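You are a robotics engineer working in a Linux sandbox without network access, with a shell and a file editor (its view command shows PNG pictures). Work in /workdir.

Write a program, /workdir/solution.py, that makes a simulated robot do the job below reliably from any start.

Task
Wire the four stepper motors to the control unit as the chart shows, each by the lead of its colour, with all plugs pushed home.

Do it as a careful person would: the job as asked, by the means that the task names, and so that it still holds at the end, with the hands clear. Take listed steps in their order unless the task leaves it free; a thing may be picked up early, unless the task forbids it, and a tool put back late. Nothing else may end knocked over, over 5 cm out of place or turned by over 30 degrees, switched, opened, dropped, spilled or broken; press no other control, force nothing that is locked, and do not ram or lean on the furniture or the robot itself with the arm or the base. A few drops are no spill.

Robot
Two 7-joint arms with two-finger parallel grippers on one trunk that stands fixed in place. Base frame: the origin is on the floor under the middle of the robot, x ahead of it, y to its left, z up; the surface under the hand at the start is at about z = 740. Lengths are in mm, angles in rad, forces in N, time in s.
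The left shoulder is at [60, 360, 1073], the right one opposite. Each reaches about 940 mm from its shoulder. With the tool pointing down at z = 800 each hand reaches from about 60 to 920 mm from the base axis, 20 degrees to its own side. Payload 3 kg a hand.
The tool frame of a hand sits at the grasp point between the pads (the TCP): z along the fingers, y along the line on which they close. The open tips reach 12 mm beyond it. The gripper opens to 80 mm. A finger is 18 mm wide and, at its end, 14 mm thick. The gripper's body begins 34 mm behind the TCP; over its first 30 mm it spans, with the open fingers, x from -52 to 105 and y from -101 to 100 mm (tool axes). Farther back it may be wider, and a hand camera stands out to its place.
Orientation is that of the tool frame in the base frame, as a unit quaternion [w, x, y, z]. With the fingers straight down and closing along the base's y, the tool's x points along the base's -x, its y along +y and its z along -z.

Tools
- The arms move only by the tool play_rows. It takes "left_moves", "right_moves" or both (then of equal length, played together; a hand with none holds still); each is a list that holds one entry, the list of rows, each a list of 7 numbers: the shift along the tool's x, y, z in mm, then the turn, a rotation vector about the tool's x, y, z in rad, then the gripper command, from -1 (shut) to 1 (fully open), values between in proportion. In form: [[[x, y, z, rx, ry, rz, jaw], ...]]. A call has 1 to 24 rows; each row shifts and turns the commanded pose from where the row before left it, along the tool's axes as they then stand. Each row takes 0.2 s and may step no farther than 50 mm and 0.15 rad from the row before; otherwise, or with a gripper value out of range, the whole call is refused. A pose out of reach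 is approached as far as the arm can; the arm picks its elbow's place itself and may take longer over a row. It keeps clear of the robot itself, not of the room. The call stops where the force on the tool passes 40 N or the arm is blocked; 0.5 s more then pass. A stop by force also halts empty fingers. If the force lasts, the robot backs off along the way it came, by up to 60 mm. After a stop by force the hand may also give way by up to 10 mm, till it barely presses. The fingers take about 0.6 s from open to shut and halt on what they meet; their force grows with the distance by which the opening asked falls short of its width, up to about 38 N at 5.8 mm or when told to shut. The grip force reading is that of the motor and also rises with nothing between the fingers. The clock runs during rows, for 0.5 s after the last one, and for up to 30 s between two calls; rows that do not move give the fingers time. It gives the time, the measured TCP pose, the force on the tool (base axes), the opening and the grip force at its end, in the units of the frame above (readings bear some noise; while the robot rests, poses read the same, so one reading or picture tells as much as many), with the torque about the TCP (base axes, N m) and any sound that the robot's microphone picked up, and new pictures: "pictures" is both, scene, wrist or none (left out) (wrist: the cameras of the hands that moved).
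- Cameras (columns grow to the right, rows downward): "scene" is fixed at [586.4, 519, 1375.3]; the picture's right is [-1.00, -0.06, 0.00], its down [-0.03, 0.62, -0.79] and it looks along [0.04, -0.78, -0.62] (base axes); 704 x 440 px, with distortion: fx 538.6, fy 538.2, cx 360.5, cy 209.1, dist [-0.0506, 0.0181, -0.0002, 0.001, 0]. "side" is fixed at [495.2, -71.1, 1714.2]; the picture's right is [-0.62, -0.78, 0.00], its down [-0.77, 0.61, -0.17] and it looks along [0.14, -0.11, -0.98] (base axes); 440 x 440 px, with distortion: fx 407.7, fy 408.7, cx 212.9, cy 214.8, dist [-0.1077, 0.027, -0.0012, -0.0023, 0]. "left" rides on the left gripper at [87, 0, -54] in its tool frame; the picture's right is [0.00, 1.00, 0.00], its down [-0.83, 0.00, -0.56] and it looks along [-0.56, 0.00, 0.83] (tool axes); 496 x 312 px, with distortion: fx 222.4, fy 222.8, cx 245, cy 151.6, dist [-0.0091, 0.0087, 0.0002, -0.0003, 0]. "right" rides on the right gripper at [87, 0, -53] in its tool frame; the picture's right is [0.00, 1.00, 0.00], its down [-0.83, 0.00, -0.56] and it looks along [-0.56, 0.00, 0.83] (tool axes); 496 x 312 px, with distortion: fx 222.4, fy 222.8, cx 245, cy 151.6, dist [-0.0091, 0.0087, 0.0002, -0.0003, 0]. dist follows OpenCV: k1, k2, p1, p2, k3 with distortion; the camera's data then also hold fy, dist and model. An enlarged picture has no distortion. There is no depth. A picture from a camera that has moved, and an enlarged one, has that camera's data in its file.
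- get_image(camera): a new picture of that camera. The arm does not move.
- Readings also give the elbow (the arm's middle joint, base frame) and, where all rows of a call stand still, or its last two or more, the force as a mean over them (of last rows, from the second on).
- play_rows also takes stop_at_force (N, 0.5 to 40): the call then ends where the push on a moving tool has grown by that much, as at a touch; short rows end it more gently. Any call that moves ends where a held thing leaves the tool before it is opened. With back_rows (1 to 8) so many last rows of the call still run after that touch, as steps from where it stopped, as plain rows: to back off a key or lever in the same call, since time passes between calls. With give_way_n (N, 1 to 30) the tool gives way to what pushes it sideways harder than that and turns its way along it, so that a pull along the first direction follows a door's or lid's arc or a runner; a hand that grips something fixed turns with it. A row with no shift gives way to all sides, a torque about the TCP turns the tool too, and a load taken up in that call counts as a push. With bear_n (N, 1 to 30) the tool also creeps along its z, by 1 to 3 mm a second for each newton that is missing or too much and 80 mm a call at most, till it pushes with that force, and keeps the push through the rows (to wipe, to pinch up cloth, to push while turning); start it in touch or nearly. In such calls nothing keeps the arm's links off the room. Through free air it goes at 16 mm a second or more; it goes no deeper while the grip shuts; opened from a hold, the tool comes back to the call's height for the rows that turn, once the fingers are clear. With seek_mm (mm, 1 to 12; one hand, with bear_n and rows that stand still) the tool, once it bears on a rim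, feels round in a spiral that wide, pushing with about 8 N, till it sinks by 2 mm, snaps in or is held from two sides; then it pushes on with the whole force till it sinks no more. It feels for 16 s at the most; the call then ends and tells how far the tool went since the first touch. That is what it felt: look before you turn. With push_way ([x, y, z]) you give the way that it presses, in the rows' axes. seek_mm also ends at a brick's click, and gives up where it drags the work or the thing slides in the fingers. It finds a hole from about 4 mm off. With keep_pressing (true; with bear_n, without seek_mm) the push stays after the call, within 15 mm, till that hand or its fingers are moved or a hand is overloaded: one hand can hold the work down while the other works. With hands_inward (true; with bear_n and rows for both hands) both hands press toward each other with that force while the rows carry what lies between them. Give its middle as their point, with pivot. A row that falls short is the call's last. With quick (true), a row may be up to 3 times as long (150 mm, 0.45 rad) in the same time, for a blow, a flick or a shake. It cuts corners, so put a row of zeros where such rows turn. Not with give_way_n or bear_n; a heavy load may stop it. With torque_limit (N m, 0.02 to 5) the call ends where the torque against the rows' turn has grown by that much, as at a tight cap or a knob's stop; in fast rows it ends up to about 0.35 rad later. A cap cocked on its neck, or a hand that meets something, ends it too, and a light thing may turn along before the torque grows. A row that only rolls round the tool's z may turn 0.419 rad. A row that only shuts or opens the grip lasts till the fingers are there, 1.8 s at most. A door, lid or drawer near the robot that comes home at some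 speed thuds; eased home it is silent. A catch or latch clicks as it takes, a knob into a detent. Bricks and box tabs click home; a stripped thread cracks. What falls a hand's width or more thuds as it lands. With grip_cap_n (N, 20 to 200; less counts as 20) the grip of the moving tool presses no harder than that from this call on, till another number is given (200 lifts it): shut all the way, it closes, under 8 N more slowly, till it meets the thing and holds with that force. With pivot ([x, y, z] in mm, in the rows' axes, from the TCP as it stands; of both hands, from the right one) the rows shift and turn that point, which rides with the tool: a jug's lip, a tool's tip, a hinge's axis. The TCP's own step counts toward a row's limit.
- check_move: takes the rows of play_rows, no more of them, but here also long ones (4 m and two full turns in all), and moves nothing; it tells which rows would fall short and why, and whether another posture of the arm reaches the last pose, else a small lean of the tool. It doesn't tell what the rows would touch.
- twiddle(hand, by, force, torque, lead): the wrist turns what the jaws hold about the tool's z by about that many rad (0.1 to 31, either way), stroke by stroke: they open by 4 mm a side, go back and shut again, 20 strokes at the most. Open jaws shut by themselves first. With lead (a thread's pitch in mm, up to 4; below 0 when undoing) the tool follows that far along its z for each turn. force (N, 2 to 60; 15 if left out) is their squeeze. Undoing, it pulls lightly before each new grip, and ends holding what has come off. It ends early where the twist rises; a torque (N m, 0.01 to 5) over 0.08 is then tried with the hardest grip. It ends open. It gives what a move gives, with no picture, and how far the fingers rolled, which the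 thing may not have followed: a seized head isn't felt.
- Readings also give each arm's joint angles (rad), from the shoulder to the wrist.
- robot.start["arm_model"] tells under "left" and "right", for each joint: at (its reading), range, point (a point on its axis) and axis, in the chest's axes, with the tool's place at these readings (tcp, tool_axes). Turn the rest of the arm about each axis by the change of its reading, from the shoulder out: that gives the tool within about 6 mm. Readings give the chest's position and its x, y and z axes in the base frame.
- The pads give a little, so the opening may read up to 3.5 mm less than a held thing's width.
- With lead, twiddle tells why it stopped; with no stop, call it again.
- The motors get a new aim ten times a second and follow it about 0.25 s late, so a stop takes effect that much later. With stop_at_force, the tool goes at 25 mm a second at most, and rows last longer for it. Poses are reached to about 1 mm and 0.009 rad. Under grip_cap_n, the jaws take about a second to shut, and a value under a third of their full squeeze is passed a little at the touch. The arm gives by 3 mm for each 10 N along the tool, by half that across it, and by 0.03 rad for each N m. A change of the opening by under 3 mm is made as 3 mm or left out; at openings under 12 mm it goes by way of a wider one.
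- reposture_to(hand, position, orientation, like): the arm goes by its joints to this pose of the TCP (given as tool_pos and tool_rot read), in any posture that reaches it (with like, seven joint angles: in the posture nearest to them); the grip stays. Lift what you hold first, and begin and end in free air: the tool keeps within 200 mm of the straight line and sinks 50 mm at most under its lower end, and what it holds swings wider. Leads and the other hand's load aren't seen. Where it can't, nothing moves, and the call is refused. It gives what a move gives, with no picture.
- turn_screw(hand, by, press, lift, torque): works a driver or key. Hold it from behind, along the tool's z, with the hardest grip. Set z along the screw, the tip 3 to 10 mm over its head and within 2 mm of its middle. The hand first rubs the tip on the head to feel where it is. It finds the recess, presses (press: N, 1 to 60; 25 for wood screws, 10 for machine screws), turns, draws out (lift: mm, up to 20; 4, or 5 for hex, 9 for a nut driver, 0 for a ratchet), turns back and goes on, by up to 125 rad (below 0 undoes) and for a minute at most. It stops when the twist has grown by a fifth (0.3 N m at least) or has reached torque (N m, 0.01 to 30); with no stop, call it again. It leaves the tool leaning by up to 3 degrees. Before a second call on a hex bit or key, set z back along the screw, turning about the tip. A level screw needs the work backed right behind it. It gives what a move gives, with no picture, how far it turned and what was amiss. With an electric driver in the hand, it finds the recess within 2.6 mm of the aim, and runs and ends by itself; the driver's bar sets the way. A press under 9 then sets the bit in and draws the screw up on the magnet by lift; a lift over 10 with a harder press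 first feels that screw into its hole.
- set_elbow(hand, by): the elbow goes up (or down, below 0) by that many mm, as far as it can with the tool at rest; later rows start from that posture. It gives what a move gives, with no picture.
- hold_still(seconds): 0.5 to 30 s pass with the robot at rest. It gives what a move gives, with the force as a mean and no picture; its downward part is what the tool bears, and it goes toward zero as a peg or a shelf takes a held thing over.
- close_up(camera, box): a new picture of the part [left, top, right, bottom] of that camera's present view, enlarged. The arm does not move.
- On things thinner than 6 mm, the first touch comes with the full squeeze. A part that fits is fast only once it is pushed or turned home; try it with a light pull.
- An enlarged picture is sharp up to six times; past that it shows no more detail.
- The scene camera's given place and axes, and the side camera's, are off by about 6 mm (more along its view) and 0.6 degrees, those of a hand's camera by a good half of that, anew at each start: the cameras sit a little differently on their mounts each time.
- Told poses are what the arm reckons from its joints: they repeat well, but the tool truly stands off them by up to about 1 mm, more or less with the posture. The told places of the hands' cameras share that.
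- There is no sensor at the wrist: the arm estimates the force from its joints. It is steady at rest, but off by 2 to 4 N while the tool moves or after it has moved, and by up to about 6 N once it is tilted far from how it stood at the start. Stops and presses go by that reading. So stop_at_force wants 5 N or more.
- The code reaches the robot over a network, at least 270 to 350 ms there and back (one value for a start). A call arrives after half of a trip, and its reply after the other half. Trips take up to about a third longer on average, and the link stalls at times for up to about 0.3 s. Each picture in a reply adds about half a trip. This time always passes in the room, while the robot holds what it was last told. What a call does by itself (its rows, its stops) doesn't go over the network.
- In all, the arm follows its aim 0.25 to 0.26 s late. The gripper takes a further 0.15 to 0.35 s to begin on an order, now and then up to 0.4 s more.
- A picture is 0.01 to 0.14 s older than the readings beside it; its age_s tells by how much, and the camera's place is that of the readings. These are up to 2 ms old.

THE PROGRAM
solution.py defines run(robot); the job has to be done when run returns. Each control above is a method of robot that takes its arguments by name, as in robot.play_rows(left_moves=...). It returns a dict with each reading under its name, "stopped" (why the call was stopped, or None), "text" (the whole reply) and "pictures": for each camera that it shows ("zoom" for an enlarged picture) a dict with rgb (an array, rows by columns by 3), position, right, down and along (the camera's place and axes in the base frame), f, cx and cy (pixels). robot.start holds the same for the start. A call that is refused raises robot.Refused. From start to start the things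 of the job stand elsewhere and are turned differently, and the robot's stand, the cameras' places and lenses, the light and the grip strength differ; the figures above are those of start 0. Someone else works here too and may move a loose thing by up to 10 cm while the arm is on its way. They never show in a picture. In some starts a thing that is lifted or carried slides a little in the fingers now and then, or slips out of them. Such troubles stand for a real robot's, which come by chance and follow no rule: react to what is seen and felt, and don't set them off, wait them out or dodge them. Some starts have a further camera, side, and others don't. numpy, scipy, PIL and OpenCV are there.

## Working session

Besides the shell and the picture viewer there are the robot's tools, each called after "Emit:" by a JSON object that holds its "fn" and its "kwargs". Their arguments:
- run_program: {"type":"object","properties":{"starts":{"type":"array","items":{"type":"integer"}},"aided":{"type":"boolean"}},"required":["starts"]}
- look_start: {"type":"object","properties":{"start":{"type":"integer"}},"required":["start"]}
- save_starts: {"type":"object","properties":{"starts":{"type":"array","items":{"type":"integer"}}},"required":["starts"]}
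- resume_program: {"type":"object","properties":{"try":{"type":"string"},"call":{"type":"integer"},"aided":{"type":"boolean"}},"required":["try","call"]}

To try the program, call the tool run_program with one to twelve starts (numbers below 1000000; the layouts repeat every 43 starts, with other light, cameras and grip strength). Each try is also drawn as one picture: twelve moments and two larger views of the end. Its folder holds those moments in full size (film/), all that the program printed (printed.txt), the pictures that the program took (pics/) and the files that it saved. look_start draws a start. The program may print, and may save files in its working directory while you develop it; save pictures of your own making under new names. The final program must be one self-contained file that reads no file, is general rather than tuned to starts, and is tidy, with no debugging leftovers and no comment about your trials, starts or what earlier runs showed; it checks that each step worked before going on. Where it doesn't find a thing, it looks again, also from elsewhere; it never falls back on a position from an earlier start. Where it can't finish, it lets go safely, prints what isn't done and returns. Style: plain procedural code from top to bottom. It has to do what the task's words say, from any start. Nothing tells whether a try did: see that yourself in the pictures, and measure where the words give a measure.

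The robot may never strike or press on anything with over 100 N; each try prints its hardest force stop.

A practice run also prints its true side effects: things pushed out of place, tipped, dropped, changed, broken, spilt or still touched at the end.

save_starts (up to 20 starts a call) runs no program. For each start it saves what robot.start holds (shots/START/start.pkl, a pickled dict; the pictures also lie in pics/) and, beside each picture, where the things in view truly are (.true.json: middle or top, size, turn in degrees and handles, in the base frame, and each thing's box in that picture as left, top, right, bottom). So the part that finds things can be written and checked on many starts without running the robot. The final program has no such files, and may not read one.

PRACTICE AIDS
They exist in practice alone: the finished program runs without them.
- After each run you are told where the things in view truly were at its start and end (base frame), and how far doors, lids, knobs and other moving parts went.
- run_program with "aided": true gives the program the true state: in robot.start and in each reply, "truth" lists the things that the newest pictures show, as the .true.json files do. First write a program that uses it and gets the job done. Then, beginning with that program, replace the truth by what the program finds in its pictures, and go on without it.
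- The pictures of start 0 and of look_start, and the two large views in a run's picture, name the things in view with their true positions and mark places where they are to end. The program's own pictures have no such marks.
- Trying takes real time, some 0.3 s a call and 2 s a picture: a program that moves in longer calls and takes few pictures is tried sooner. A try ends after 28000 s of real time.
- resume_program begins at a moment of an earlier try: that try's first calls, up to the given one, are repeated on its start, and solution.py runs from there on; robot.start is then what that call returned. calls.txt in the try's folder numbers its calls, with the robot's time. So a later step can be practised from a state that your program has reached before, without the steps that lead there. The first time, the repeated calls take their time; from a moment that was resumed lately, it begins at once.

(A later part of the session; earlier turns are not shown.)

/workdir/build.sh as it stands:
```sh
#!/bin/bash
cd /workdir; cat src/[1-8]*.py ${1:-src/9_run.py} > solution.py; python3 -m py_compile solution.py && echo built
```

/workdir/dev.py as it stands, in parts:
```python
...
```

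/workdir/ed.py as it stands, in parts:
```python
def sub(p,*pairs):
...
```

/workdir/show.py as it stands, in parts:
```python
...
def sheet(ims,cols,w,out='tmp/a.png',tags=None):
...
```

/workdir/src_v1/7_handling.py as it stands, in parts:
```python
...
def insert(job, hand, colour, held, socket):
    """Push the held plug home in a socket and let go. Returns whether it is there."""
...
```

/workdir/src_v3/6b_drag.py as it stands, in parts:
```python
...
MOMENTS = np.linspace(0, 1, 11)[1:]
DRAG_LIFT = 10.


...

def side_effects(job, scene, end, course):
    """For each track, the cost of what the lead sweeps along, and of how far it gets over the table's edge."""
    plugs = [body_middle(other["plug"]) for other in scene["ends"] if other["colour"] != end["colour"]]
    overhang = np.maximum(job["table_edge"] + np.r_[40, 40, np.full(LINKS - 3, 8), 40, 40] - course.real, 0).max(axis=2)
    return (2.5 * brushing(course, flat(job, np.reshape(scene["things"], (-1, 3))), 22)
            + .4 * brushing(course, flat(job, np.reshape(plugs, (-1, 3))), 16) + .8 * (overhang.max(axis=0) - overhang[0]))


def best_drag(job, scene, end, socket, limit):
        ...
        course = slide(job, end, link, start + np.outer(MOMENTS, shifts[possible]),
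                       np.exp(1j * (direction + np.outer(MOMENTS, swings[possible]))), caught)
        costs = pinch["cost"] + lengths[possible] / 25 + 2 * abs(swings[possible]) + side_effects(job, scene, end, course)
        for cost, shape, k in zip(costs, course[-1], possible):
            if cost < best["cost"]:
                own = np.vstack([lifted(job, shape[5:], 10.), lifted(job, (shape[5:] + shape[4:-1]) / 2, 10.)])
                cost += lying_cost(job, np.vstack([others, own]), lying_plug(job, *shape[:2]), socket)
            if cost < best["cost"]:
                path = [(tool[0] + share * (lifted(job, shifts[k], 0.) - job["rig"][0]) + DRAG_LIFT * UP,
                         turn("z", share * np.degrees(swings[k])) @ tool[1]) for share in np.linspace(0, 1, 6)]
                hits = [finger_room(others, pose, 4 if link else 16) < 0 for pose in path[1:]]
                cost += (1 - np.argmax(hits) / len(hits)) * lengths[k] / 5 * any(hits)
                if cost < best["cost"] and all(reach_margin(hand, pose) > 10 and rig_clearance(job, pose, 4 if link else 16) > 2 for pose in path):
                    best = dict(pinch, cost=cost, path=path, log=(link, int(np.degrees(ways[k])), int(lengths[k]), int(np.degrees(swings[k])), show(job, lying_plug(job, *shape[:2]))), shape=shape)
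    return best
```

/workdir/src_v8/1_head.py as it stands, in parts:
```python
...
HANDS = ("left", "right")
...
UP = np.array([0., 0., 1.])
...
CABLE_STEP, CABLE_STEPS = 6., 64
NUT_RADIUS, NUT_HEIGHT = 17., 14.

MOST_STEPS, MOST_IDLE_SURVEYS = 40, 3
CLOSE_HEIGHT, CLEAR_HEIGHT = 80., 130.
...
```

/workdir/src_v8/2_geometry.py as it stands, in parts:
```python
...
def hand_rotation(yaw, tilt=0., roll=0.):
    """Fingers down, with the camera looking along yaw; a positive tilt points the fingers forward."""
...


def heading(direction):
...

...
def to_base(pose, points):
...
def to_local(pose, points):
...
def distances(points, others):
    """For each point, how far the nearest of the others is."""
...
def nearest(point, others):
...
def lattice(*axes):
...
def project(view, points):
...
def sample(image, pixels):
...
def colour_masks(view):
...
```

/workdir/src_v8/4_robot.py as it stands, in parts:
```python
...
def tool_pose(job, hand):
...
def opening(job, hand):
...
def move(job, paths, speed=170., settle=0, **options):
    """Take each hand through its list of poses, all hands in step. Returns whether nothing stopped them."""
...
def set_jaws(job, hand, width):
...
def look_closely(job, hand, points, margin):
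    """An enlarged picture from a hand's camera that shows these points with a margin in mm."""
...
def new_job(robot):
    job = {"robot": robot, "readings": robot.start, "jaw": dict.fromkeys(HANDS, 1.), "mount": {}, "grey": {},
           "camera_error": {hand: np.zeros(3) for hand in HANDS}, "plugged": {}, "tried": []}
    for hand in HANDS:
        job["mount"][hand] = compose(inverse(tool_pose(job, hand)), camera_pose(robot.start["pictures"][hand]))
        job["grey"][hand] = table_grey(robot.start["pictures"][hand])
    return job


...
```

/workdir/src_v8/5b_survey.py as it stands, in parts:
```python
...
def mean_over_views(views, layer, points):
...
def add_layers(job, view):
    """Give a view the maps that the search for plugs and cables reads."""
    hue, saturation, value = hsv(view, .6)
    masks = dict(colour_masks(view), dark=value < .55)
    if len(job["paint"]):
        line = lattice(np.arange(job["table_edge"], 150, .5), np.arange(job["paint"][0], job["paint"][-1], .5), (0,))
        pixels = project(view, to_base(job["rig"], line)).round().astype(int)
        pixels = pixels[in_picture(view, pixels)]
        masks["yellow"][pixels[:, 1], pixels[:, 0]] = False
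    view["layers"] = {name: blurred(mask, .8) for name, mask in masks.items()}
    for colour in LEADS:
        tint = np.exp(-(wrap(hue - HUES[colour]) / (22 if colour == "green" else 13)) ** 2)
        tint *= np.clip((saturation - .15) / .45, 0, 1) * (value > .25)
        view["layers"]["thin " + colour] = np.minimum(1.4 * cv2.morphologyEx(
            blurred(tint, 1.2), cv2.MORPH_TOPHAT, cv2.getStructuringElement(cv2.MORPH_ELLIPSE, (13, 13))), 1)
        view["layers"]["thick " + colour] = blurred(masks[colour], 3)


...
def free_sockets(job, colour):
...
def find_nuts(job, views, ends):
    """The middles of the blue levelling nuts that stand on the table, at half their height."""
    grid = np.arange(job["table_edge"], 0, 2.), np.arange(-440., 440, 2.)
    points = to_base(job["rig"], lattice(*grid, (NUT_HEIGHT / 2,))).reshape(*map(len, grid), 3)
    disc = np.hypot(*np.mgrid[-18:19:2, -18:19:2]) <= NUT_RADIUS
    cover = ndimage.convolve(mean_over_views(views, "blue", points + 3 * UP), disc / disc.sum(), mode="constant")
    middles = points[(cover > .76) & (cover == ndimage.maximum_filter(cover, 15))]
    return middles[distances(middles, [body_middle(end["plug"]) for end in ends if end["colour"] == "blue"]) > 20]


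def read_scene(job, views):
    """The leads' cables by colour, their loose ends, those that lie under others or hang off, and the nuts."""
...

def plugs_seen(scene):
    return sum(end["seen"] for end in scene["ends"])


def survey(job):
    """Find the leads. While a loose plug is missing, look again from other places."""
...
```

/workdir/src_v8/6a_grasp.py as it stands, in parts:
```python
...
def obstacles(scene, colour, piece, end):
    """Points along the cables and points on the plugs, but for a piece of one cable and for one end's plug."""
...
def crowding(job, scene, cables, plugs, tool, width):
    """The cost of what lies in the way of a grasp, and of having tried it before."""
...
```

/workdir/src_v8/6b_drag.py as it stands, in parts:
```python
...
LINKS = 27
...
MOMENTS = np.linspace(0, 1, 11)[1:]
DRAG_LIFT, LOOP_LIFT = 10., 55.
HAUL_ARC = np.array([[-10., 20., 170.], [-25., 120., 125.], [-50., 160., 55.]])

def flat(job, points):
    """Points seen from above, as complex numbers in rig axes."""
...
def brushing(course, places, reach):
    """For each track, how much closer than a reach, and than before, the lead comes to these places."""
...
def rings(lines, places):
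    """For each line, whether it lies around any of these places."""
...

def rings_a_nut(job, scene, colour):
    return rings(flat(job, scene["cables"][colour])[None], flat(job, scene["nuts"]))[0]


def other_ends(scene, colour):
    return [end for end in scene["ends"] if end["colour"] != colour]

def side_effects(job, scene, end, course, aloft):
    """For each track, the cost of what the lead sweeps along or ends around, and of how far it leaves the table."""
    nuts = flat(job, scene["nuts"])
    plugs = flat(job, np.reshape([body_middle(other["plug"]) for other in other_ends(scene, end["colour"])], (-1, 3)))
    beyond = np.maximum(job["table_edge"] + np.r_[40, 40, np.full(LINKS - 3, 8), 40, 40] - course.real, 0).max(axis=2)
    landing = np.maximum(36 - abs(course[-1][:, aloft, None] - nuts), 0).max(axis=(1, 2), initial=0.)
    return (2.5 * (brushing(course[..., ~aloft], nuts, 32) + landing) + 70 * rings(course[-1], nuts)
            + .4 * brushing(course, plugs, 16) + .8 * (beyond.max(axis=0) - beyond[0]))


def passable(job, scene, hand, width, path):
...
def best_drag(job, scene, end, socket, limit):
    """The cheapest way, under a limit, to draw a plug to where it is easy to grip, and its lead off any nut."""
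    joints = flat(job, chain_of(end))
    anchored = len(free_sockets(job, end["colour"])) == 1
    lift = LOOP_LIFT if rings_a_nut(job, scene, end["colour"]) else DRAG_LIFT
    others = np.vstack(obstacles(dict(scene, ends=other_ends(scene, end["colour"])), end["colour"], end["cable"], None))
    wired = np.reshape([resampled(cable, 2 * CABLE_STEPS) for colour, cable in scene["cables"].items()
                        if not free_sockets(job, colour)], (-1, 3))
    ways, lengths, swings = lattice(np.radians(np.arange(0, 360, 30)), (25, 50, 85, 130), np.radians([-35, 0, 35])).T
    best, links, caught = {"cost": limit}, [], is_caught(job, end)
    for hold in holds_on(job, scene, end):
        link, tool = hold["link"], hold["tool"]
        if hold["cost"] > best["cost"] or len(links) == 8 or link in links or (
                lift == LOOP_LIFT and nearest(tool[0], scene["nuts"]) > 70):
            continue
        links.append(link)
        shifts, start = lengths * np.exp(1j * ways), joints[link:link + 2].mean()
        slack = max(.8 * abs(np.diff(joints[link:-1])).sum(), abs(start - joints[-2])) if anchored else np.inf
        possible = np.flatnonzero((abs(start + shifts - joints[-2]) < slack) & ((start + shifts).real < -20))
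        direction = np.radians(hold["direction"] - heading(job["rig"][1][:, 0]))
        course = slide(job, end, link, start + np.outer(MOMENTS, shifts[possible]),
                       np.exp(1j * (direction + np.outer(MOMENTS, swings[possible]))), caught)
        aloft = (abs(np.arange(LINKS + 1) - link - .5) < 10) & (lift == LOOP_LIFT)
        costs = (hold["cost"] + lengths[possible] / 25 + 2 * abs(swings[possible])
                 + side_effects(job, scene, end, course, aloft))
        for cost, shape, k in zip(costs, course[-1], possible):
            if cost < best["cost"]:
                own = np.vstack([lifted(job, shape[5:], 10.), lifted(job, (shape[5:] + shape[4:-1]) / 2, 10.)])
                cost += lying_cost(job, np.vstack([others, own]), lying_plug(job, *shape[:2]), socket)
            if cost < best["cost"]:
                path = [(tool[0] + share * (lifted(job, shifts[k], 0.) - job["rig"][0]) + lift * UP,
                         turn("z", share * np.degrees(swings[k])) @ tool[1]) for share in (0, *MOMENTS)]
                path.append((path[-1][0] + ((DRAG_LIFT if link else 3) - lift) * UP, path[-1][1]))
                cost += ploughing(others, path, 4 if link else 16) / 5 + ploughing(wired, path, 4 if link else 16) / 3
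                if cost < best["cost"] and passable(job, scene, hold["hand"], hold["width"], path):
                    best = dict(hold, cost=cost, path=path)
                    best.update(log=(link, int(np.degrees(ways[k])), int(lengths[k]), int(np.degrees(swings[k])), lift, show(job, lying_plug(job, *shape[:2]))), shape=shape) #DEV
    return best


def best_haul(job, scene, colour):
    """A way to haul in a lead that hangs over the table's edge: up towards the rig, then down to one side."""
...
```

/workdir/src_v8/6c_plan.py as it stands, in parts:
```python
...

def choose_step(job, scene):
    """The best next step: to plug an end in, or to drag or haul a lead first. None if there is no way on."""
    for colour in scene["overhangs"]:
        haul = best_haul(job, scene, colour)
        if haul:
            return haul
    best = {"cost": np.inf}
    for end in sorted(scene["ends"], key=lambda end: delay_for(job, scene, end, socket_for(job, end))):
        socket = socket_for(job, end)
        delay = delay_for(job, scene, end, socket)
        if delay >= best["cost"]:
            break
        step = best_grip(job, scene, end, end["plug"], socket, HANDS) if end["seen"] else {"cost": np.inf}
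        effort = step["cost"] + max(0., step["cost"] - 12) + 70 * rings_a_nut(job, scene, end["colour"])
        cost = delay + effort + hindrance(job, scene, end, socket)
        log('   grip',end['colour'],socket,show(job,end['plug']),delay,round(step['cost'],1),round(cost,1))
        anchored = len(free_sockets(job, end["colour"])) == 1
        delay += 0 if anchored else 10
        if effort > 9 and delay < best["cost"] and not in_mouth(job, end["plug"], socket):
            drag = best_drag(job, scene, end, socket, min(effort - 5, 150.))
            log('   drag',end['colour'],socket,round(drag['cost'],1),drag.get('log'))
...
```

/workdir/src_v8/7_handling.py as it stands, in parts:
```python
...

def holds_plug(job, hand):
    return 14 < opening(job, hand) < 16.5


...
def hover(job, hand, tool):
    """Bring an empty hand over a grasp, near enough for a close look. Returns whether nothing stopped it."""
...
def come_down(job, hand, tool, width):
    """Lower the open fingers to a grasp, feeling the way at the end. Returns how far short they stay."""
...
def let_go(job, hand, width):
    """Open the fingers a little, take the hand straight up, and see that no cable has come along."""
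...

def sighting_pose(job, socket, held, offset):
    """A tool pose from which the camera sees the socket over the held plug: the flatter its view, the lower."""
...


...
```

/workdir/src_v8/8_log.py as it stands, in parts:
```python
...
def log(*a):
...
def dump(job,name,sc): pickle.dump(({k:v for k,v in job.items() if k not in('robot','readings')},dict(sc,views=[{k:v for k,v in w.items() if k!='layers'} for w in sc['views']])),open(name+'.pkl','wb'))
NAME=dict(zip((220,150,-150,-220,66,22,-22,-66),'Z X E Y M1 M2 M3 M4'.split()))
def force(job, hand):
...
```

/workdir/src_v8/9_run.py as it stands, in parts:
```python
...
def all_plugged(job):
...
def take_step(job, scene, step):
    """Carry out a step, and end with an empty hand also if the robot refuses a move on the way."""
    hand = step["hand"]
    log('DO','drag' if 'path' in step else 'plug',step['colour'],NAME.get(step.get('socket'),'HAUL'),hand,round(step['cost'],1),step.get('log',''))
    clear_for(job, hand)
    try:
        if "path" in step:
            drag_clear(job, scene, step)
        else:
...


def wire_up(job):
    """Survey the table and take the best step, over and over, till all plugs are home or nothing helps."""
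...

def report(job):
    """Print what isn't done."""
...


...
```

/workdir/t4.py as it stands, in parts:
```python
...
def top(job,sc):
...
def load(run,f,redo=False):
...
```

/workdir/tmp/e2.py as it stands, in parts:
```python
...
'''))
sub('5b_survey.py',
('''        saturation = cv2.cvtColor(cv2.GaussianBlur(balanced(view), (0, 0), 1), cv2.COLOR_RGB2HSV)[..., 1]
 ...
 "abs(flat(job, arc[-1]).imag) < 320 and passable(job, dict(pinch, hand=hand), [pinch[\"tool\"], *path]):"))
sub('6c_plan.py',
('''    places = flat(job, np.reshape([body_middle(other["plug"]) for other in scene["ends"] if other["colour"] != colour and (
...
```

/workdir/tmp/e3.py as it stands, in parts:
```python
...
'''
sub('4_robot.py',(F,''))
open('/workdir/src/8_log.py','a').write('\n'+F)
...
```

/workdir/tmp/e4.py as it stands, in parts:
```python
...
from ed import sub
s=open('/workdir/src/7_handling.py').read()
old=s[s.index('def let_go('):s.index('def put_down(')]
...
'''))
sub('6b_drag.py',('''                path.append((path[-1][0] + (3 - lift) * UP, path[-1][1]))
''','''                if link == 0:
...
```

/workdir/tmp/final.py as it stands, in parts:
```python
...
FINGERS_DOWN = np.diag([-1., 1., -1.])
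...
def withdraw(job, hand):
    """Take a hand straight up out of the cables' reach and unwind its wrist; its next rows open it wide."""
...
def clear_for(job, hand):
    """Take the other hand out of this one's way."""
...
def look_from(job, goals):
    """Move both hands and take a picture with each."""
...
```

View /workdir/tmp/a.png

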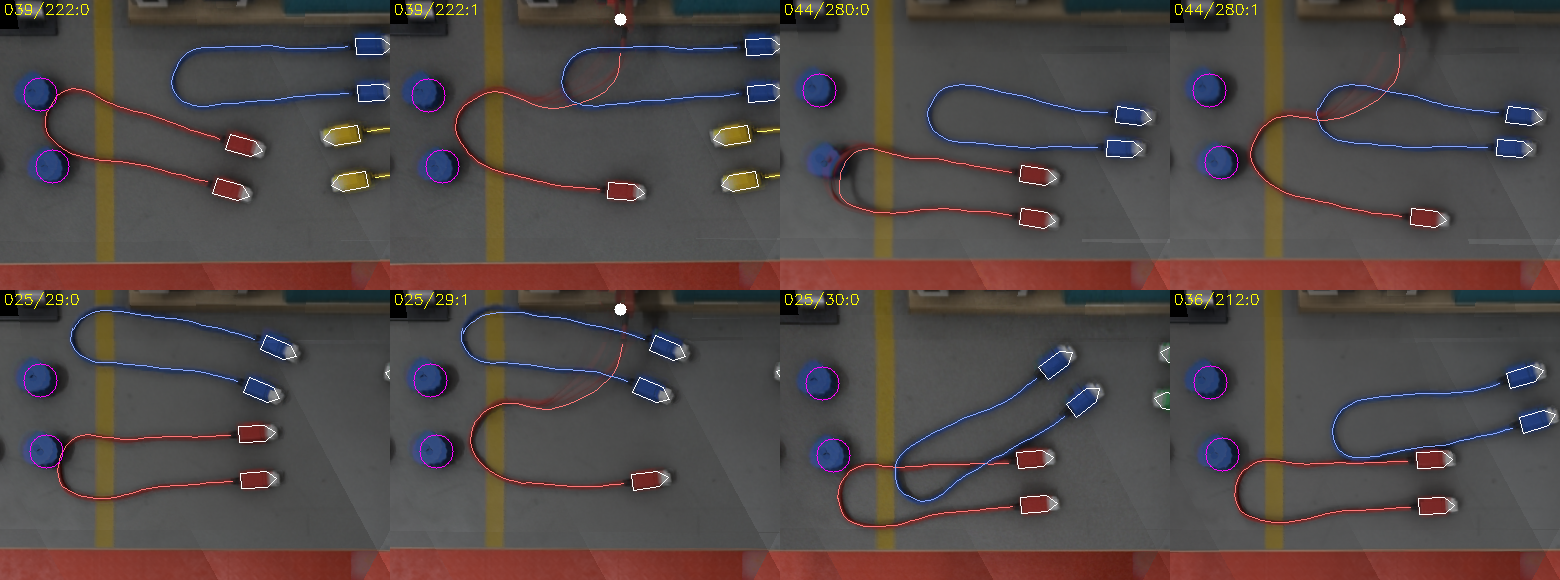

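```bash
cd /workdir && export OMP_NUM_THREADS=1 && python3 - <<'E'
from ed import sub
sub('6b_drag.py',
('DRAG_LIFT, LOOP_LIFT = 10., 55.\n','DRAG_LIFT = 10.\n'),
('''def rings_a_nut(job, scene, colour):
    return rings(flat(job, scene["cables"][colour])[None], flat(job, scene["nuts"]))[0]


''',''),
('def side_effects(job, scene, end, course, aloft):','def side_effects(job, scene, end, course):'),
('''    landing = np.maximum(36 - abs(course[-1][:, aloft, None] - nuts), 0).max(axis=(1, 2), initial=0.)
    return (2.5 * (brushing(course[..., ~aloft], nuts, 32) + landing) + 70 * rings(course[-1], nuts)
            + .4 * brushing(course, plugs, 16) + .8 * (beyond.max(axis=0) - beyond[0]))
''','''    return (2.5 * brushing(course, nuts, 32) + 70 * rings(course[-1], nuts) + .4 * brushing(course, plugs, 16)
            + .8 * (beyond.max(axis=0) - beyond[0]))
'''),
('''to draw a plug to where it is easy to grip, and its lead off any nut."""''','''to draw a plug to where it is easy to grip."""'''),
('''    lift = LOOP_LIFT if rings_a_nut(job, scene, end["colour"]) else DRAG_LIFT
''',''),
('''        if hold["cost"] > best["cost"] or len(links) == 8 or link in links or (
                lift == LOOP_LIFT and nearest(tool[0], scene["nuts"]) > 70):
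''','''        if hold["cost"] > best["cost"] or len(links) == 8 or link in links:
'''),
('''        aloft = (abs(np.arange(LINKS + 1) - link - .5) < 10) & (lift == LOOP_LIFT)
        costs = (hold["cost"] + lengths[possible] / 25 + 2 * abs(swings[possible])
                 + side_effects(job, scene, end, course, aloft))
''','''        costs = hold["cost"] + lengths[possible] / 25 + 2 * abs(swings[possible]) + side_effects(job, scene, end, course)
'''),
('- job["rig"][0]) + lift * UP,','- job["rig"][0]) + DRAG_LIFT * UP,'),
('''                path.append((path[-1][0] + ((DRAG_LIFT if link else 3) - lift) * UP, path[-1][1]))
''','''                path.append((path[-1][0] - (0 if link else DRAG_LIFT - 3) * UP, path[-1][1]))
'''),
('int(np.degrees(swings[k])), lift, show','int(np.degrees(swings[k])), show'),
)
sub('6c_plan.py',
('''        effort = step["cost"] + max(0., step["cost"] - 12) + 70 * rings_a_nut(job, scene, end["colour"])
''','''        effort = step["cost"] + max(0., step["cost"] - 12)
'''),
('''def choose_step(job, scene):
    """The best next step: to plug an end in, or to drag or haul a lead first. None if there is no way on."""
    for colour in scene["overhangs"]:
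        haul = best_haul(job, scene, colour)
        if haul:
            return haul
''','''def ringed_nuts(job, scene):
    """The nuts that a lead lies around, so that it would sweep them along."""
    cables = [flat(job, cable)[None] for colour, cable in scene["cables"].items() if free_sockets(job, colour)]
    return [nut for nut in scene["nuts"] if any(rings(cable, flat(job, nut[None]))[0] for cable in cables)]


def bare_place(job, scene, nut):
    """A bare place on the table near a nut, clear of the leads and out of their way to the sockets."""
    places = nut + lattice(np.arange(-90, 91, 6), np.arange(-90, 91, 6), (0,))
    x, y, _ = to_local(job["rig"], places).T
    around = places[:, None] + lattice((-24, 0, 24), (-24, 0, 24), (0,))
    clutter = sum(mean_over_views(scene["views"], layer, around).mean(axis=1) for layer in ("dark", "white"))
    room = distances(places, np.vstack([scene["nuts"], *scene["cables"].values()]))
    costs = 200 * clutter + np.maximum(58 - room, 0) + distances(places, nut) / 8 - abs(y) / 10
    return places[np.where((x > job["table_edge"] + 35) & (x < -50), costs, np.inf).argmin()]


def best_lift(job, scene, nut, goal):
    """The cheapest way to take a nut by its rim, lift it just over the cables and stand it at a goal, or None."""
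    scene = dict(scene, nuts=scene["nuts"][distances(scene["nuts"], nut) > 1])
    places = [nut, *np.linspace(nut, goal, 5) + NUT_LIFT * UP, goal]
    best = {"cost": 25.}
    for hand, yaw in itertools.product(HANDS, range(-90, 91, 15)):
        path = [(place + 11 * UP, hand_rotation(yaw)) for place in places]
        cost = abs(yaw) / 30 + crowding(job, scene, *obstacles(scene, None, nut, None), path[0], NUT_OPENING)
        if cost < best["cost"] and passable(job, scene, hand, NUT_OPENING, path):
            best = {"cost": cost, "hand": hand, "tool": path[0], "path": path[1:], "nut": nut, "goal": goal}
    return best if "nut" in best else None


def choose_step(job, scene):
    """The best next step: to plug an end in, or first to move a lead or a nut. None if there is no way on."""
    urgent = itertools.chain((best_haul(job, scene, colour) for colour in scene["overhangs"]),
                             (best_lift(job, scene, nut, bare_place(job, scene, nut))
                              for nut in ringed_nuts(job, scene)))
    for step in filter(None, urgent):
        return step
'''))
sub('1_head.py',('NUT_RADIUS, NUT_HEIGHT = 17., 14.\n','NUT_RADIUS, NUT_HEIGHT = 17., 14.\nNUT_OPENING, NUT_LIFT = 46., 9.\n'))
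sub('4_robot.py',('''"plugged": {}, "tried": []}''','''"plugged": {}, "tried": [], "set_aside": []}'''))
sub('7_handling.py',
('''def holds_plug(job, hand):''','''def see_nut(job, hand, nut):
    """How far a nut stands from where it is thought to be, or None where it isn't there any more."""
    offsets = lattice(np.arange(-26, 27), np.arange(-26, 27), (0,))
    view = look_closely(job, hand, nut + offsets, 2)
    blue = sample(np.float32(colour_masks(view)["blue"]), project(view, nut + offsets + 3 * UP))
    log('  nut',(blue @ offsets / blue.sum()).round(1),round(blue.sum()/(np.pi * NUT_RADIUS ** 2),2))
    return blue @ offsets / blue.sum() if blue.sum() > .85 * np.pi * NUT_RADIUS ** 2 else None


def holds_plug(job, hand):'''),
('''def sighting_pose(job''','''def lift_nut(job, step):
    """Take a nut by its rim, carry it low over the table and stand it down. Returns whether it was taken."""
    hand, tool = step["hand"], step["tool"]
    offset = see_nut(job, hand, step["nut"]) if hover(job, hand, tool) else None
    if offset is None:
        return False
    tool = tool[0] + offset, tool[1]
    if come_down(job, hand, tool, NUT_OPENING) < 2:
        set_jaws(job, hand, 0)
    taken = abs(opening(job, hand) - 2 * NUT_RADIUS) < 4
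    log('  nut shut',opening(job,hand),job['readings'][hand+'_grasp_force'])
    if taken and move(job, {hand: [(tool[0] + NUT_LIFT * UP, tool[1]), *step["path"][1:-1]]}, speed=30., settle=1):
        move(job, {hand: step["path"][-1:]}, speed=8., settle=2, stop_at_force=8)
    log('  nut down',opening(job,hand),(tool_pose(job,hand)[0]-step['path'][-1][0]).round(1),force(job,hand))
    let_go(job, hand, NUT_OPENING)
    return taken


def sighting_pose(job'''))
sub('9_run.py',
('''step['colour'],NAME.get(step.get('socket'),'HAUL')''','''step.get('colour','NUT'),NAME.get(step.get('socket'),'HAUL')'''),
('''        if "path" in step:
            drag_clear''','''        if "nut" in step:
            if lift_nut(job, step) and not all_plugged(job):
                job["set_aside"].append((step["nut"], step["goal"]))
        elif "path" in step:
            drag_clear'''),
('''def report(job):''','''def put_back(job, home, aside):
    """Stand a nut that was set aside where it was at first. Returns whether it is seen there."""
    for _ in range(4):
        scene = survey(job)
        dump(job,'s%02d'%(50+_),scene); log('==',50+_,'t',job['readings']['t'],'home',nearest(home, scene["nuts"])) #DEV
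        if nearest(home, scene["nuts"]) < 12:
            return True
        nuts = scene["nuts"][distances(scene["nuts"], np.linspace(home, aside, 10)) < 25]
        step = best_lift(job, scene, nuts[0], home) if len(nuts) else None
        if step:
            take_step(job, scene, step)
    return False


def report(job):'''))
E
cat src/9_run.py src/8_log.py; cat lg.py
```

```text
# ---------------------------------------------------------------- the job

def all_plugged(job):
    return len(job["plugged"]) == 2 * len(LEADS)


def take_step(job, scene, step):
    """Carry out a step, and end with an empty hand also if the robot refuses a move on the way."""
    hand = step["hand"]
    log('DO','drag' if 'path' in step else 'plug',step.get('colour','NUT'),NAME.get(step.get('socket'),'HAUL'),hand,round(step['cost'],1),step.get('log',''))
    clear_for(job, hand)
    try:
        if "nut" in step:
            if lift_nut(job, step) and not all_plugged(job):
                job["set_aside"].append((step["nut"], step["goal"]))
        elif "path" in step:
            drag_clear(job, scene, step)
        else:
            plug_in(job, scene, step)
    except job["robot"].Refused as refusal:
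        print(f"A move was refused: {refusal}")
        if job["jaw"][hand] == -1:
            put_down(job, hand)
    job["tried"].append(step["tool"][0])


def wire_up(job):
    """Survey the table and take the best step, over and over, till all plugs are home or nothing helps."""
    idle = 0
    for _ in range(MOST_STEPS):
        scene = survey(job)
        dump(job,'s%02d'%_,scene); log('==',_,'t',job['readings']['t'],*[NAME[s] for s in job['plugged']]) #DEV
        step = choose_step(job, scene)
        idle = 0 if step else idle + 1
        if step:
            take_step(job, scene, step)
        if all_plugged(job):
            check_seated(job)
        if all_plugged(job) or idle == MOST_IDLE_SURVEYS:
            return


def put_back(job, home, aside):
    """Stand a nut that was set aside where it was at first. Returns whether it is seen there."""
    for _ in range(4):
        scene = survey(job)
        dump(job,'s%02d'%(50+_),scene); log('==',50+_,'t',job['readings']['t'],'home',nearest(home, scene["nuts"])) #DEV
        if nearest(home, scene["nuts"]) < 12:
            return True
        nuts = scene["nuts"][distances(scene["nuts"], np.linspace(home, aside, 10)) < 25]
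        step = best_lift(job, scene, nuts[0], home) if len(nuts) else None
        if step:
            take_step(job, scene, step)
    return False


def report(job):
    """Print what isn't done."""
    if "wiring" not in job:
        print("Not done: no lead is plugged in, as the rig or its chart could not be made out.")
        return
    for colour in LEADS:
        for socket in free_sockets(job, colour):
            print(f"Not done: the {colour} lead is not plugged into its {'port' if socket in PORTS else 'motor'}.")
    if all_plugged(job):
        print("All four motors are wired, with all plugs pushed home.")


def run(robot):
    job = new_job(robot)
    try:
        if find_cameras_and_rig(job) and read_wiring(job):
            wire_up(job)
    except robot.Refused as refusal:
        print(f"A move was refused: {refusal}")
    for hand in HANDS:
        with contextlib.suppress(robot.Refused):
            park(job, hand)
    report(job)
import pickle,os
def log(*a):
    if os.path.exists('src'): print(*a)
    else: print(*a,file=open('log.txt','a'))
def show(job,pose):
    p=compose(inverse(job['rig']),pose); return '(%.0f %.0f %.0f|%.0f %.0f %.0f)'%(*p[0],*Rotation.from_matrix(p[1]).as_euler('ZYX',degrees=True))
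def dump(job,name,sc): pickle.dump(({k:v for k,v in job.items() if k not in('robot','readings')},dict(sc,views=[{k:v for k,v in w.items() if k!='layers'} for w in sc['views']])),open(name+'.pkl','wb'))


NAME=dict(zip((220,150,-150,-220,66,22,-22,-66),'Z X E Y M1 M2 M3 M4'.split()))

def force(job, hand):
    return np.array(job["readings"][hand + "_contact_force"], float)


import sys,re
# compact log: lg.py RUN start [start...]  (-v: keep planner lines)
run=sys.argv[1]; V='-v' in sys.argv
for s in [a for a in sys.argv[2:] if a[0]!='-']:
    st,_,rng=s.partition(':'); print('####',st); n=0; out=[]
    lo,hi=map(int,rng.split('-')) if rng else (0,99)
    for l in open('runs/%s_start%s/log.txt'%(run,st)):
        l=l.rstrip()
        if l.startswith('=='): n=int(l.split()[1]); out.append([n,'']); continue
        if not out: continue
        t=l.split()
        if not t: continue
        f=lambda x:[float(v) for v in re.findall(r'-?\d+\.?\d*',x)]
        if l.startswith('   '):
            if V: out[-1][1]+='\n     '+l.strip()
            continue
        if t[0]=='DO': out[-1][1]+=('\n   ' if V else '')+' '.join(t[1:]); continue
        if t[0] in('see','held','socket','elbow','elbow->','chest','stopped'):
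            if t[0]=='elbow->' and abs(int(t[1]))>30: out[-1][1]+=' ELBOW '+t[1]
            if t[0]=='see' and abs(f(l)[-1])>25: out[-1][1]+=' SIDE'+l[l.index('('):]
            if t[0]=='held' and f(l)[-2]<.6: out[-1][1]+=' HELD?'+l[6:]
            continue
        if t[0]=='cable' and f(l)[-1]>.6 or t[0]=='dragged' and t[-1]=='None' or t[0]=='pinch' and 1.5<f(l)[0]<3.1: continue
        if t[0]=='recheck':
            if t[-1]=='None' or abs(f(l)[-1]-f(l)[-2])>.8: out[-1][1]+=' '+l
            continue
        if t[0]=='down' and abs(f(l)[2])<1.6: continue
        if t[0]=='grasp' and float(t[1])<8 and not V: continue
        if t[0]=='shut' and 14.8<float(t[1])<15.5: continue
        if t[0]=='enter' and 'True' in l: continue
        if t[0]=='push' and t[1:4]==['4.0','True','True']: continue
        if t[0]=='seated' and 'seated' in out[-1][1]: continue
        if t[0]=='seated': out[-1][1]+=' seated %.1f'%f(l)[0]; continue
        if t[0]=='seek': out[-1][1]+=' seek'; continue
        if t[0]=='STOP': l=l[:230] if V else re.sub(r'stopped in row \d+|the commanded pose.*','',l[:130])
        if t[0]=='down': l=l[:l.index(']')+1]
        out[-1][1]+=' | '+re.sub(r' +',' ',l.strip())
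    for n,l in out:
        if lo<=n<=hi and l: print(n,l) if V or not re.fullmatch(r'plug \w+ \w+ \w+ [\d.-]+ seated [\d.-]+',l) else print(n,l.split()[2]+l.split()[3][0],end='; ')
```

```bash
cd /workdir && export OMP_NUM_THREADS=1 && python3 - <<'E'
from ed import sub
sub('9_run.py',
('''            if lift_nut(job, step) and not all_plugged(job):
                job["set_aside"].append((step["nut"], step["goal"]))
''','''            lift_nut(job, step)
'''),
('''        if step:
            take_step(job, scene, step)
        if all_plugged(job):
            check''','''        if step and "nut" in step:
            job["set_aside"].append(step)
        if step:
            take_step(job, scene, step)
        if all_plugged(job):
            check'''),
('''def put_back(job, home, aside):
    """Stand a nut that was set aside where it was at first. Returns whether it is seen there."""
''','''def put_back(job, lift):
    """Stand a nut back where it was before it was lifted aside. Returns whether it is seen there."""
'''),
('''nearest(home, scene["nuts"])) #DEV
        if nearest(home, scene["nuts"]) < 12:
            return True
        nuts = scene["nuts"][distances(scene["nuts"], np.linspace(home, aside, 10)) < 25]
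        step = best_lift(job, scene, nuts[0], home) if len(nuts) else None
''','''nearest(lift["nut"], scene["nuts"])) #DEV
        if nearest(lift["nut"], scene["nuts"]) < 12:
            return True
        strays = scene["nuts"][distances(scene["nuts"], lift["other_nuts"]) > 25]
        nut = min(strays, key=lambda nut: nearest(nut, lift["goal"]), default=None)
        step = None if nut is None else best_lift(job, scene, nut, lift["nut"])
'''),
('''    if all_plugged(job):
        print("All four''','''    if job["set_aside"]:
        print("Not done: a levelling nut that was set aside is not back in its place.")
    if all_plugged(job):
        print("All four'''),
('''            wire_up(job)
''','''            wire_up(job)
            job["set_aside"] = [lift for lift in reversed(job["set_aside"]) if not put_back(job, lift)]
'''))
sub('6c_plan.py',
('''            best = {"cost": cost, "hand": hand, "tool": path[0], "path": path[1:], "nut": nut, "goal": goal}
    return best if "nut" in best else None
''','''            best = {"cost": cost, "hand": hand, "tool": path[0], "path": path[1:]}
    return dict(best, nut=nut, goal=goal, other_nuts=scene["nuts"]) if "path" in best else None
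'''))
sub('7_handling.py',
('''and stand it down. Returns whether it was taken."""''','''and stand it down."""'''),
('''    if offset is None:
        return False
    tool = tool[0] + offset''','''    if offset is None:
        return
    tool = tool[0] + offset'''),
('''    let_go(job, hand, NUT_OPENING)
    return taken
''','''    let_go(job, hand, NUT_OPENING)
'''))
E
cat > tmp/v2.py <<'E'
import sys; sys.path.insert(0,'.')
from t4 import *
import dev; dev.log=lambda *a:None
ims=[];T=[]
for a in sys.argv[1:]:
    run,f=a.split('/'); job,sc=load(run,f); job['tried']=[]
    sc=read_scene(job,sc['views']); im=top(job,sc); t=time.time()
    px=lambda z:np.int32(np.stack([380-z.imag,20-z.real],-1))
    R=ringed_nuts(job,sc)
    for n in R:
        g=bare_place(job,sc,n); st=best_lift(job,sc,n,g)
        print(a,flat(job,n).round(),flat(job,g).round(),st and (st['hand'],round(st['cost'],1),heading(st['tool'][1][:,1])-90),round(time.time()-t,2))
        cv2.circle(im,px(flat(job,g)).tolist(),17,(0,255,255),1)
    if not R: print(a,'no ring')
    ims.append(im[:,:390]); T.append(a)
sheet(ims,4,390,tags=T)
E
python3 tmp/v2.py 044/401:0 044/358:0 044/272:0 044/315:0 044/270:0 044/313:0 044/356:0 044/399:0 044/358:4 044/272:4 043/227:0 043/229:0
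```

```text
044/401:0 (-145+326j) (-205+404j) ('left', np.float64(2.5), np.float64(45.0)) 0.07
044/358:0 (-144+326j) (-185+242j) ('left', np.float64(2.0), np.float64(-59.999999999999986)) 0.06
044/272:0 (-143+328j) (-197+388j) ('left', np.float64(6.1), np.float64(15.000000000000014)) 0.07
044/315:0 (-146+326j) (-200+380j) ('left', np.float64(5.5), np.float64(15.000000000000014)) 0.06
044/270:0 (-143+326j) (-197+398j) ('left', np.float64(1.0), np.float64(30.000000000000014)) 0.06
044/313:0 (-141+328j) (-201+406j) ('left', np.float64(1.9), np.float64(30.000000000000014)) 0.07
044/356:0 (-145+326j) (-199+416j) ('left', np.float64(1.9), np.float64(30.000000000000014)) 0.07
044/399:0 (-143+326j) (-203+404j) ('left', np.float64(1.0), np.float64(30.000000000000014)) 0.07
044/358:4 (-144+326j) (-97+380j) None 0.08
044/272:4 (-143+328j) (-203+418j) ('left', np.float64(3.9), np.float64(30.000000000000014)) 0.07
043/227:0 (-146+326j) (-200+416j) ('left', np.float64(1.0), np.float64(30.000000000000014)) 0.07
043/229:0 (-142+328j) (-202+406j) ('left', np.float64(2.7), np.float64(30.000000000000014)) 0.06
```

View /workdir/tmp/a.png

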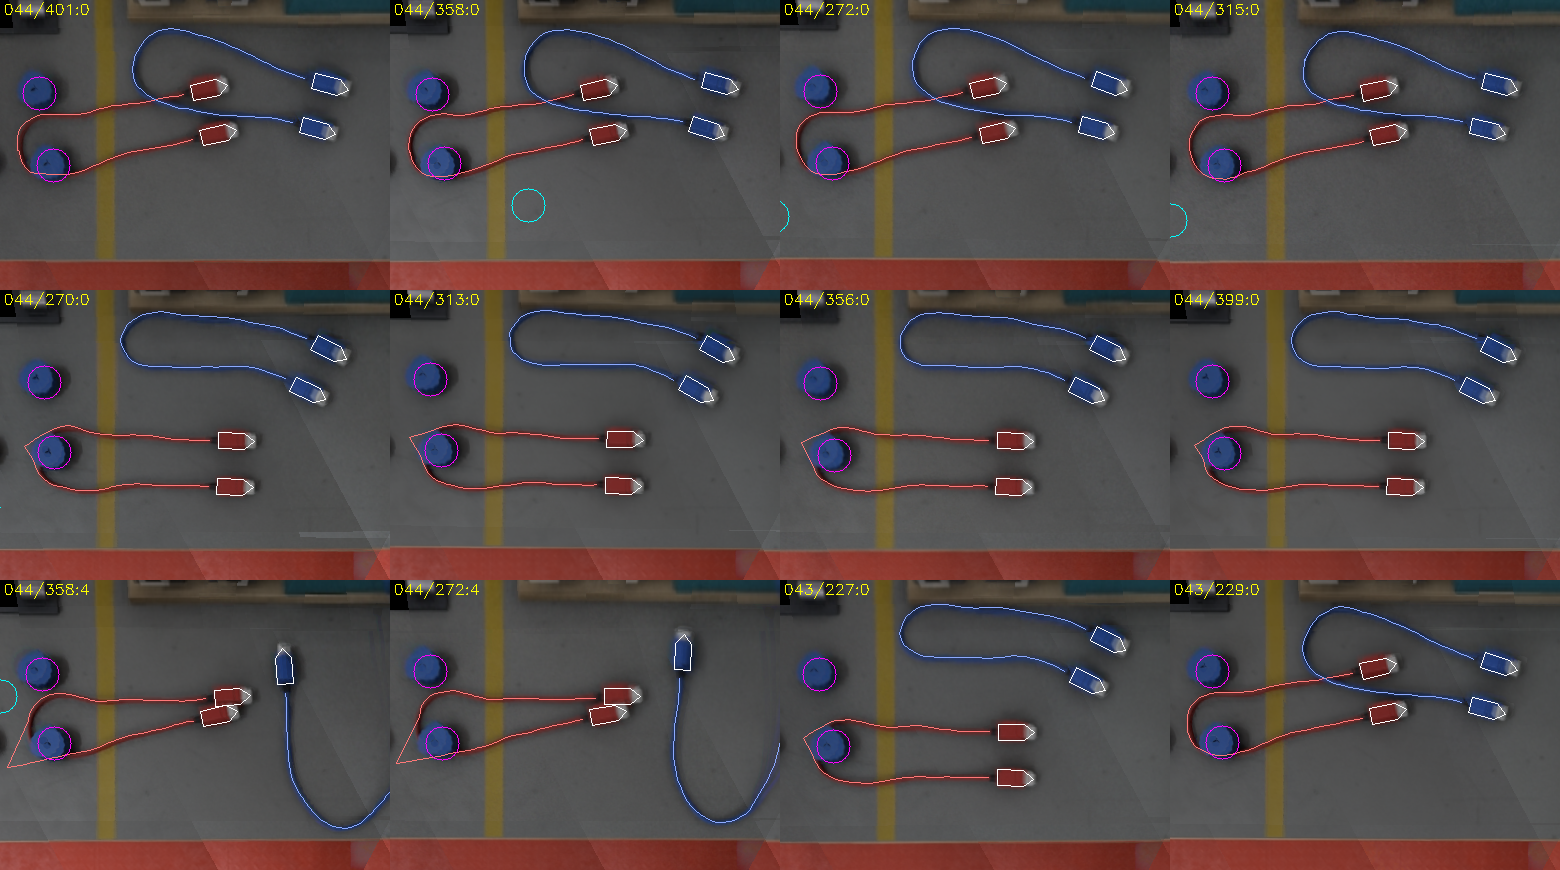

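```bash
cd /workdir && export OMP_NUM_THREADS=1 && cat > tmp/v3.py <<'E'
import sys; sys.path.insert(0,'.')
from t4 import *
import dev; dev.log=lambda *a:None
ims=[];T=[]
for a in sys.argv[1:]:
    run,f=a.split('/'); job,sc=load(run,f); job['tried']=[]
    for v in sc['views']: add_layers(job,v)
    g=to_base(job['rig'],lattice(np.arange(20,-270,-1.),np.arange(560,170,-1.),(7,))).reshape(290,390,3)
    im=np.stack([mean_over_views(sc['views'],l,g) for l in ('dark','white','blue')],-1)
    ims.append(np.uint8(im*255)); T.append(a)
    ims.append(sc['views'][0]['rgb']); T.append('')
sheet(ims,4,390,tags=T)
E
python3 tmp/v3.py 044/358:0 044/401:0 044/272:0 044/315:0
```

```text
(no output)
```

View /workdir/tmp/a.png

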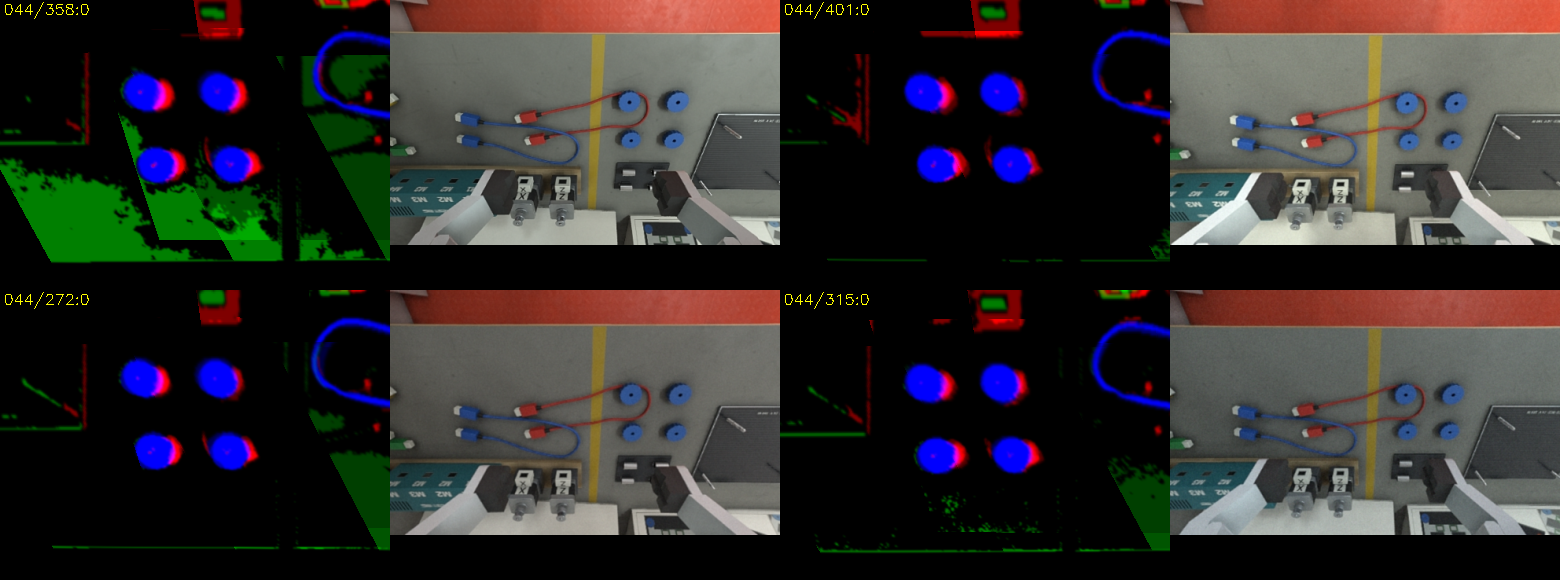

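```bash
cd /workdir && export OMP_NUM_THREADS=1 && python3 - <<'E'
from ed import sub
sub('5b_survey.py',
('''masks = dict(colour_masks(view), dark=value < .55)''','''masks = dict(colour_masks(view), dark=value < .55, edge=ndimage.gaussian_gradient_magnitude(value, 1) > .05)'''))
sub('6c_plan.py',
('''    around = places[:, None] + lattice((-24, 0, 24), (-24, 0, 24), (0,))
    clutter = sum(mean_over_views(scene["views"], layer, around).mean(axis=1) for layer in ("dark", "white"))
''','''    around = places[:, None] + lattice(np.arange(-24, 25, 4), np.arange(-24, 25, 4), (0,))
    clutter = mean_over_views(scene["views"], "edge", around).mean(axis=1)
'''),
('''distances(places, nut) / 8 - abs(y) / 10''','''distances(places, nut) / 4 - abs(y) / 5'''))
E
sed -i "s/('dark','white','blue')/('dark','edge','blue')/" tmp/v3.py; python3 tmp/v2.py 044/401:0 044/358:0 044/272:0 044/315:0 044/270:0 044/313:0 044/356:0 044/399:0 044/358:4 044/272:4 043/227:0 043/229:0; python3 tmp/v3.py 044/358:0 044/401:0 044/272:0 044/315:0; ./build.sh; python3 final.py tmp/final.py; python3 tmp/names.py
```

```text
044/401:0 (-145+326j) (-205+404j) ('left', np.float64(2.5), np.float64(45.0)) 0.12
044/358:0 (-144+326j) (-205+403j) ('left', np.float64(2.2), np.float64(45.0)) 0.12
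044/272:0 (-143+328j) (-197+388j) ('left', np.float64(6.1), np.float64(15.000000000000014)) 0.12
044/315:0 (-146+326j) (-200+416j) ('left', np.float64(6.0), np.float64(30.000000000000014)) 0.13
044/270:0 (-143+326j) (-203+404j) ('left', np.float64(1.0), np.float64(30.000000000000014)) 0.12
044/313:0 (-141+328j) (-201+406j) ('left', np.float64(1.9), np.float64(30.000000000000014)) 0.13
044/356:0 (-145+326j) (-199+416j) ('left', np.float64(1.9), np.float64(30.000000000000014)) 0.12
044/399:0 (-143+326j) (-203+404j) ('left', np.float64(1.0), np.float64(30.000000000000014)) 0.12
044/358:4 (-144+326j) (-205+415j) ('left', np.float64(1.0), np.float64(30.000000000000014)) 0.12
044/272:4 (-143+328j) (-203+418j) ('left', np.float64(3.9), np.float64(30.000000000000014)) 0.12
043/227:0 (-146+326j) (-200+416j) ('left', np.float64(1.0), np.float64(30.000000000000014)) 0.13
043/229:0 (-142+328j) (-202+406j) ('left', np.float64(2.7), np.float64(30.000000000000014)) 0.13
built
1756 lines
LONG 1226 121 costs = hold["cost"] + lengths[possible] / 25 + 2 * abs(swin
unused globals []
UNDEF top hand
UNDEF top yaw
uses later falling_edges {'rise'}
```

View /workdir/tmp/a.png

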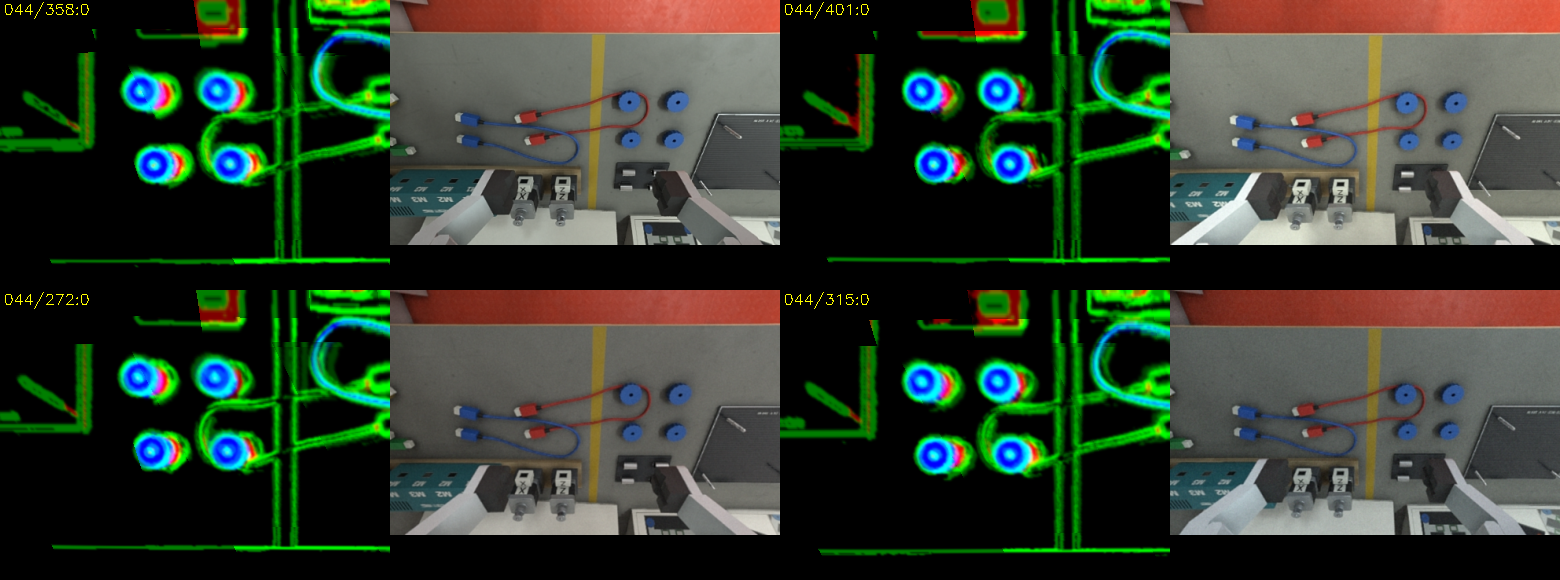

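```bash
cd /workdir && export OMP_NUM_THREADS=1 && python3 - <<'E'
from ed import sub
sub('5b_survey.py',
('''np.arange(-440., 440, 2.)''','''np.arange(-480., 480, 2.)'''),
('''def plugs_seen(scene):''','''def nuts_around(job, hand, place):
    """The nuts that a hand's camera shows from two sides of a place."""
    withdraw(job, hand)
    views = [look_from(job, {hand: (place + [0, aside, 190], FINGERS_DOWN)})[0] for aside in (-40, 40)]
    for view in views:
        add_layers(job, view)
    return find_nuts(job, views, [])


def plugs_seen(scene):'''))
sub('6b_drag.py',
('''        costs = hold["cost"] + lengths[possible] / 25 + 2 * abs(swings[possible]) + side_effects(job, scene, end, course)
''','''        costs = hold["cost"] + (lengths / 25 + 2 * abs(swings))[possible] + side_effects(job, scene, end, course)
'''))
sub('9_run.py',
('''    for _ in range(4):
        scene = survey(job)
        dump(job,'s%02d'%(50+_),scene); log('==',50+_,'t',job['readings']['t'],'home',nearest(lift["nut"], scene["nuts"])) #DEV
''','''    clear_for(job, lift["hand"])
    for _ in range(4):
        scene = {"cables": {}, "ends": [], "nuts": nuts_around(job, lift["hand"], lift["nut"])}
        log('==',50+_,'t',job['readings']['t']); log('  home',nearest(lift["nut"], scene["nuts"]),flat(job,scene['nuts']).round()) #DEV
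'''))
E
./build.sh; python3 final.py tmp/final.py; python3 tmp/names.py; sed -n '/^def put_back/,/^def report/p' src/9_run.py
```

```text
built
1766 lines
unused globals []
UNDEF top hand
UNDEF top yaw
uses later falling_edges {'rise'}
def put_back(job, lift):
    """Stand a nut back where it was before it was lifted aside. Returns whether it is seen there."""
    clear_for(job, lift["hand"])
    for _ in range(4):
        scene = {"cables": {}, "ends": [], "nuts": nuts_around(job, lift["hand"], lift["nut"])}
        log('==',50+_,'t',job['readings']['t']); log('  home',nearest(lift["nut"], scene["nuts"]),flat(job,scene['nuts']).round()) #DEV
        if nearest(lift["nut"], scene["nuts"]) < 12:
            return True
        strays = scene["nuts"][distances(scene["nuts"], lift["other_nuts"]) > 25]
        nut = min(strays, key=lambda nut: nearest(nut, lift["goal"]), default=None)
        step = None if nut is None else best_lift(job, scene, nut, lift["nut"])
        if step:
            take_step(job, scene, step)
    return False


def report(job):
```

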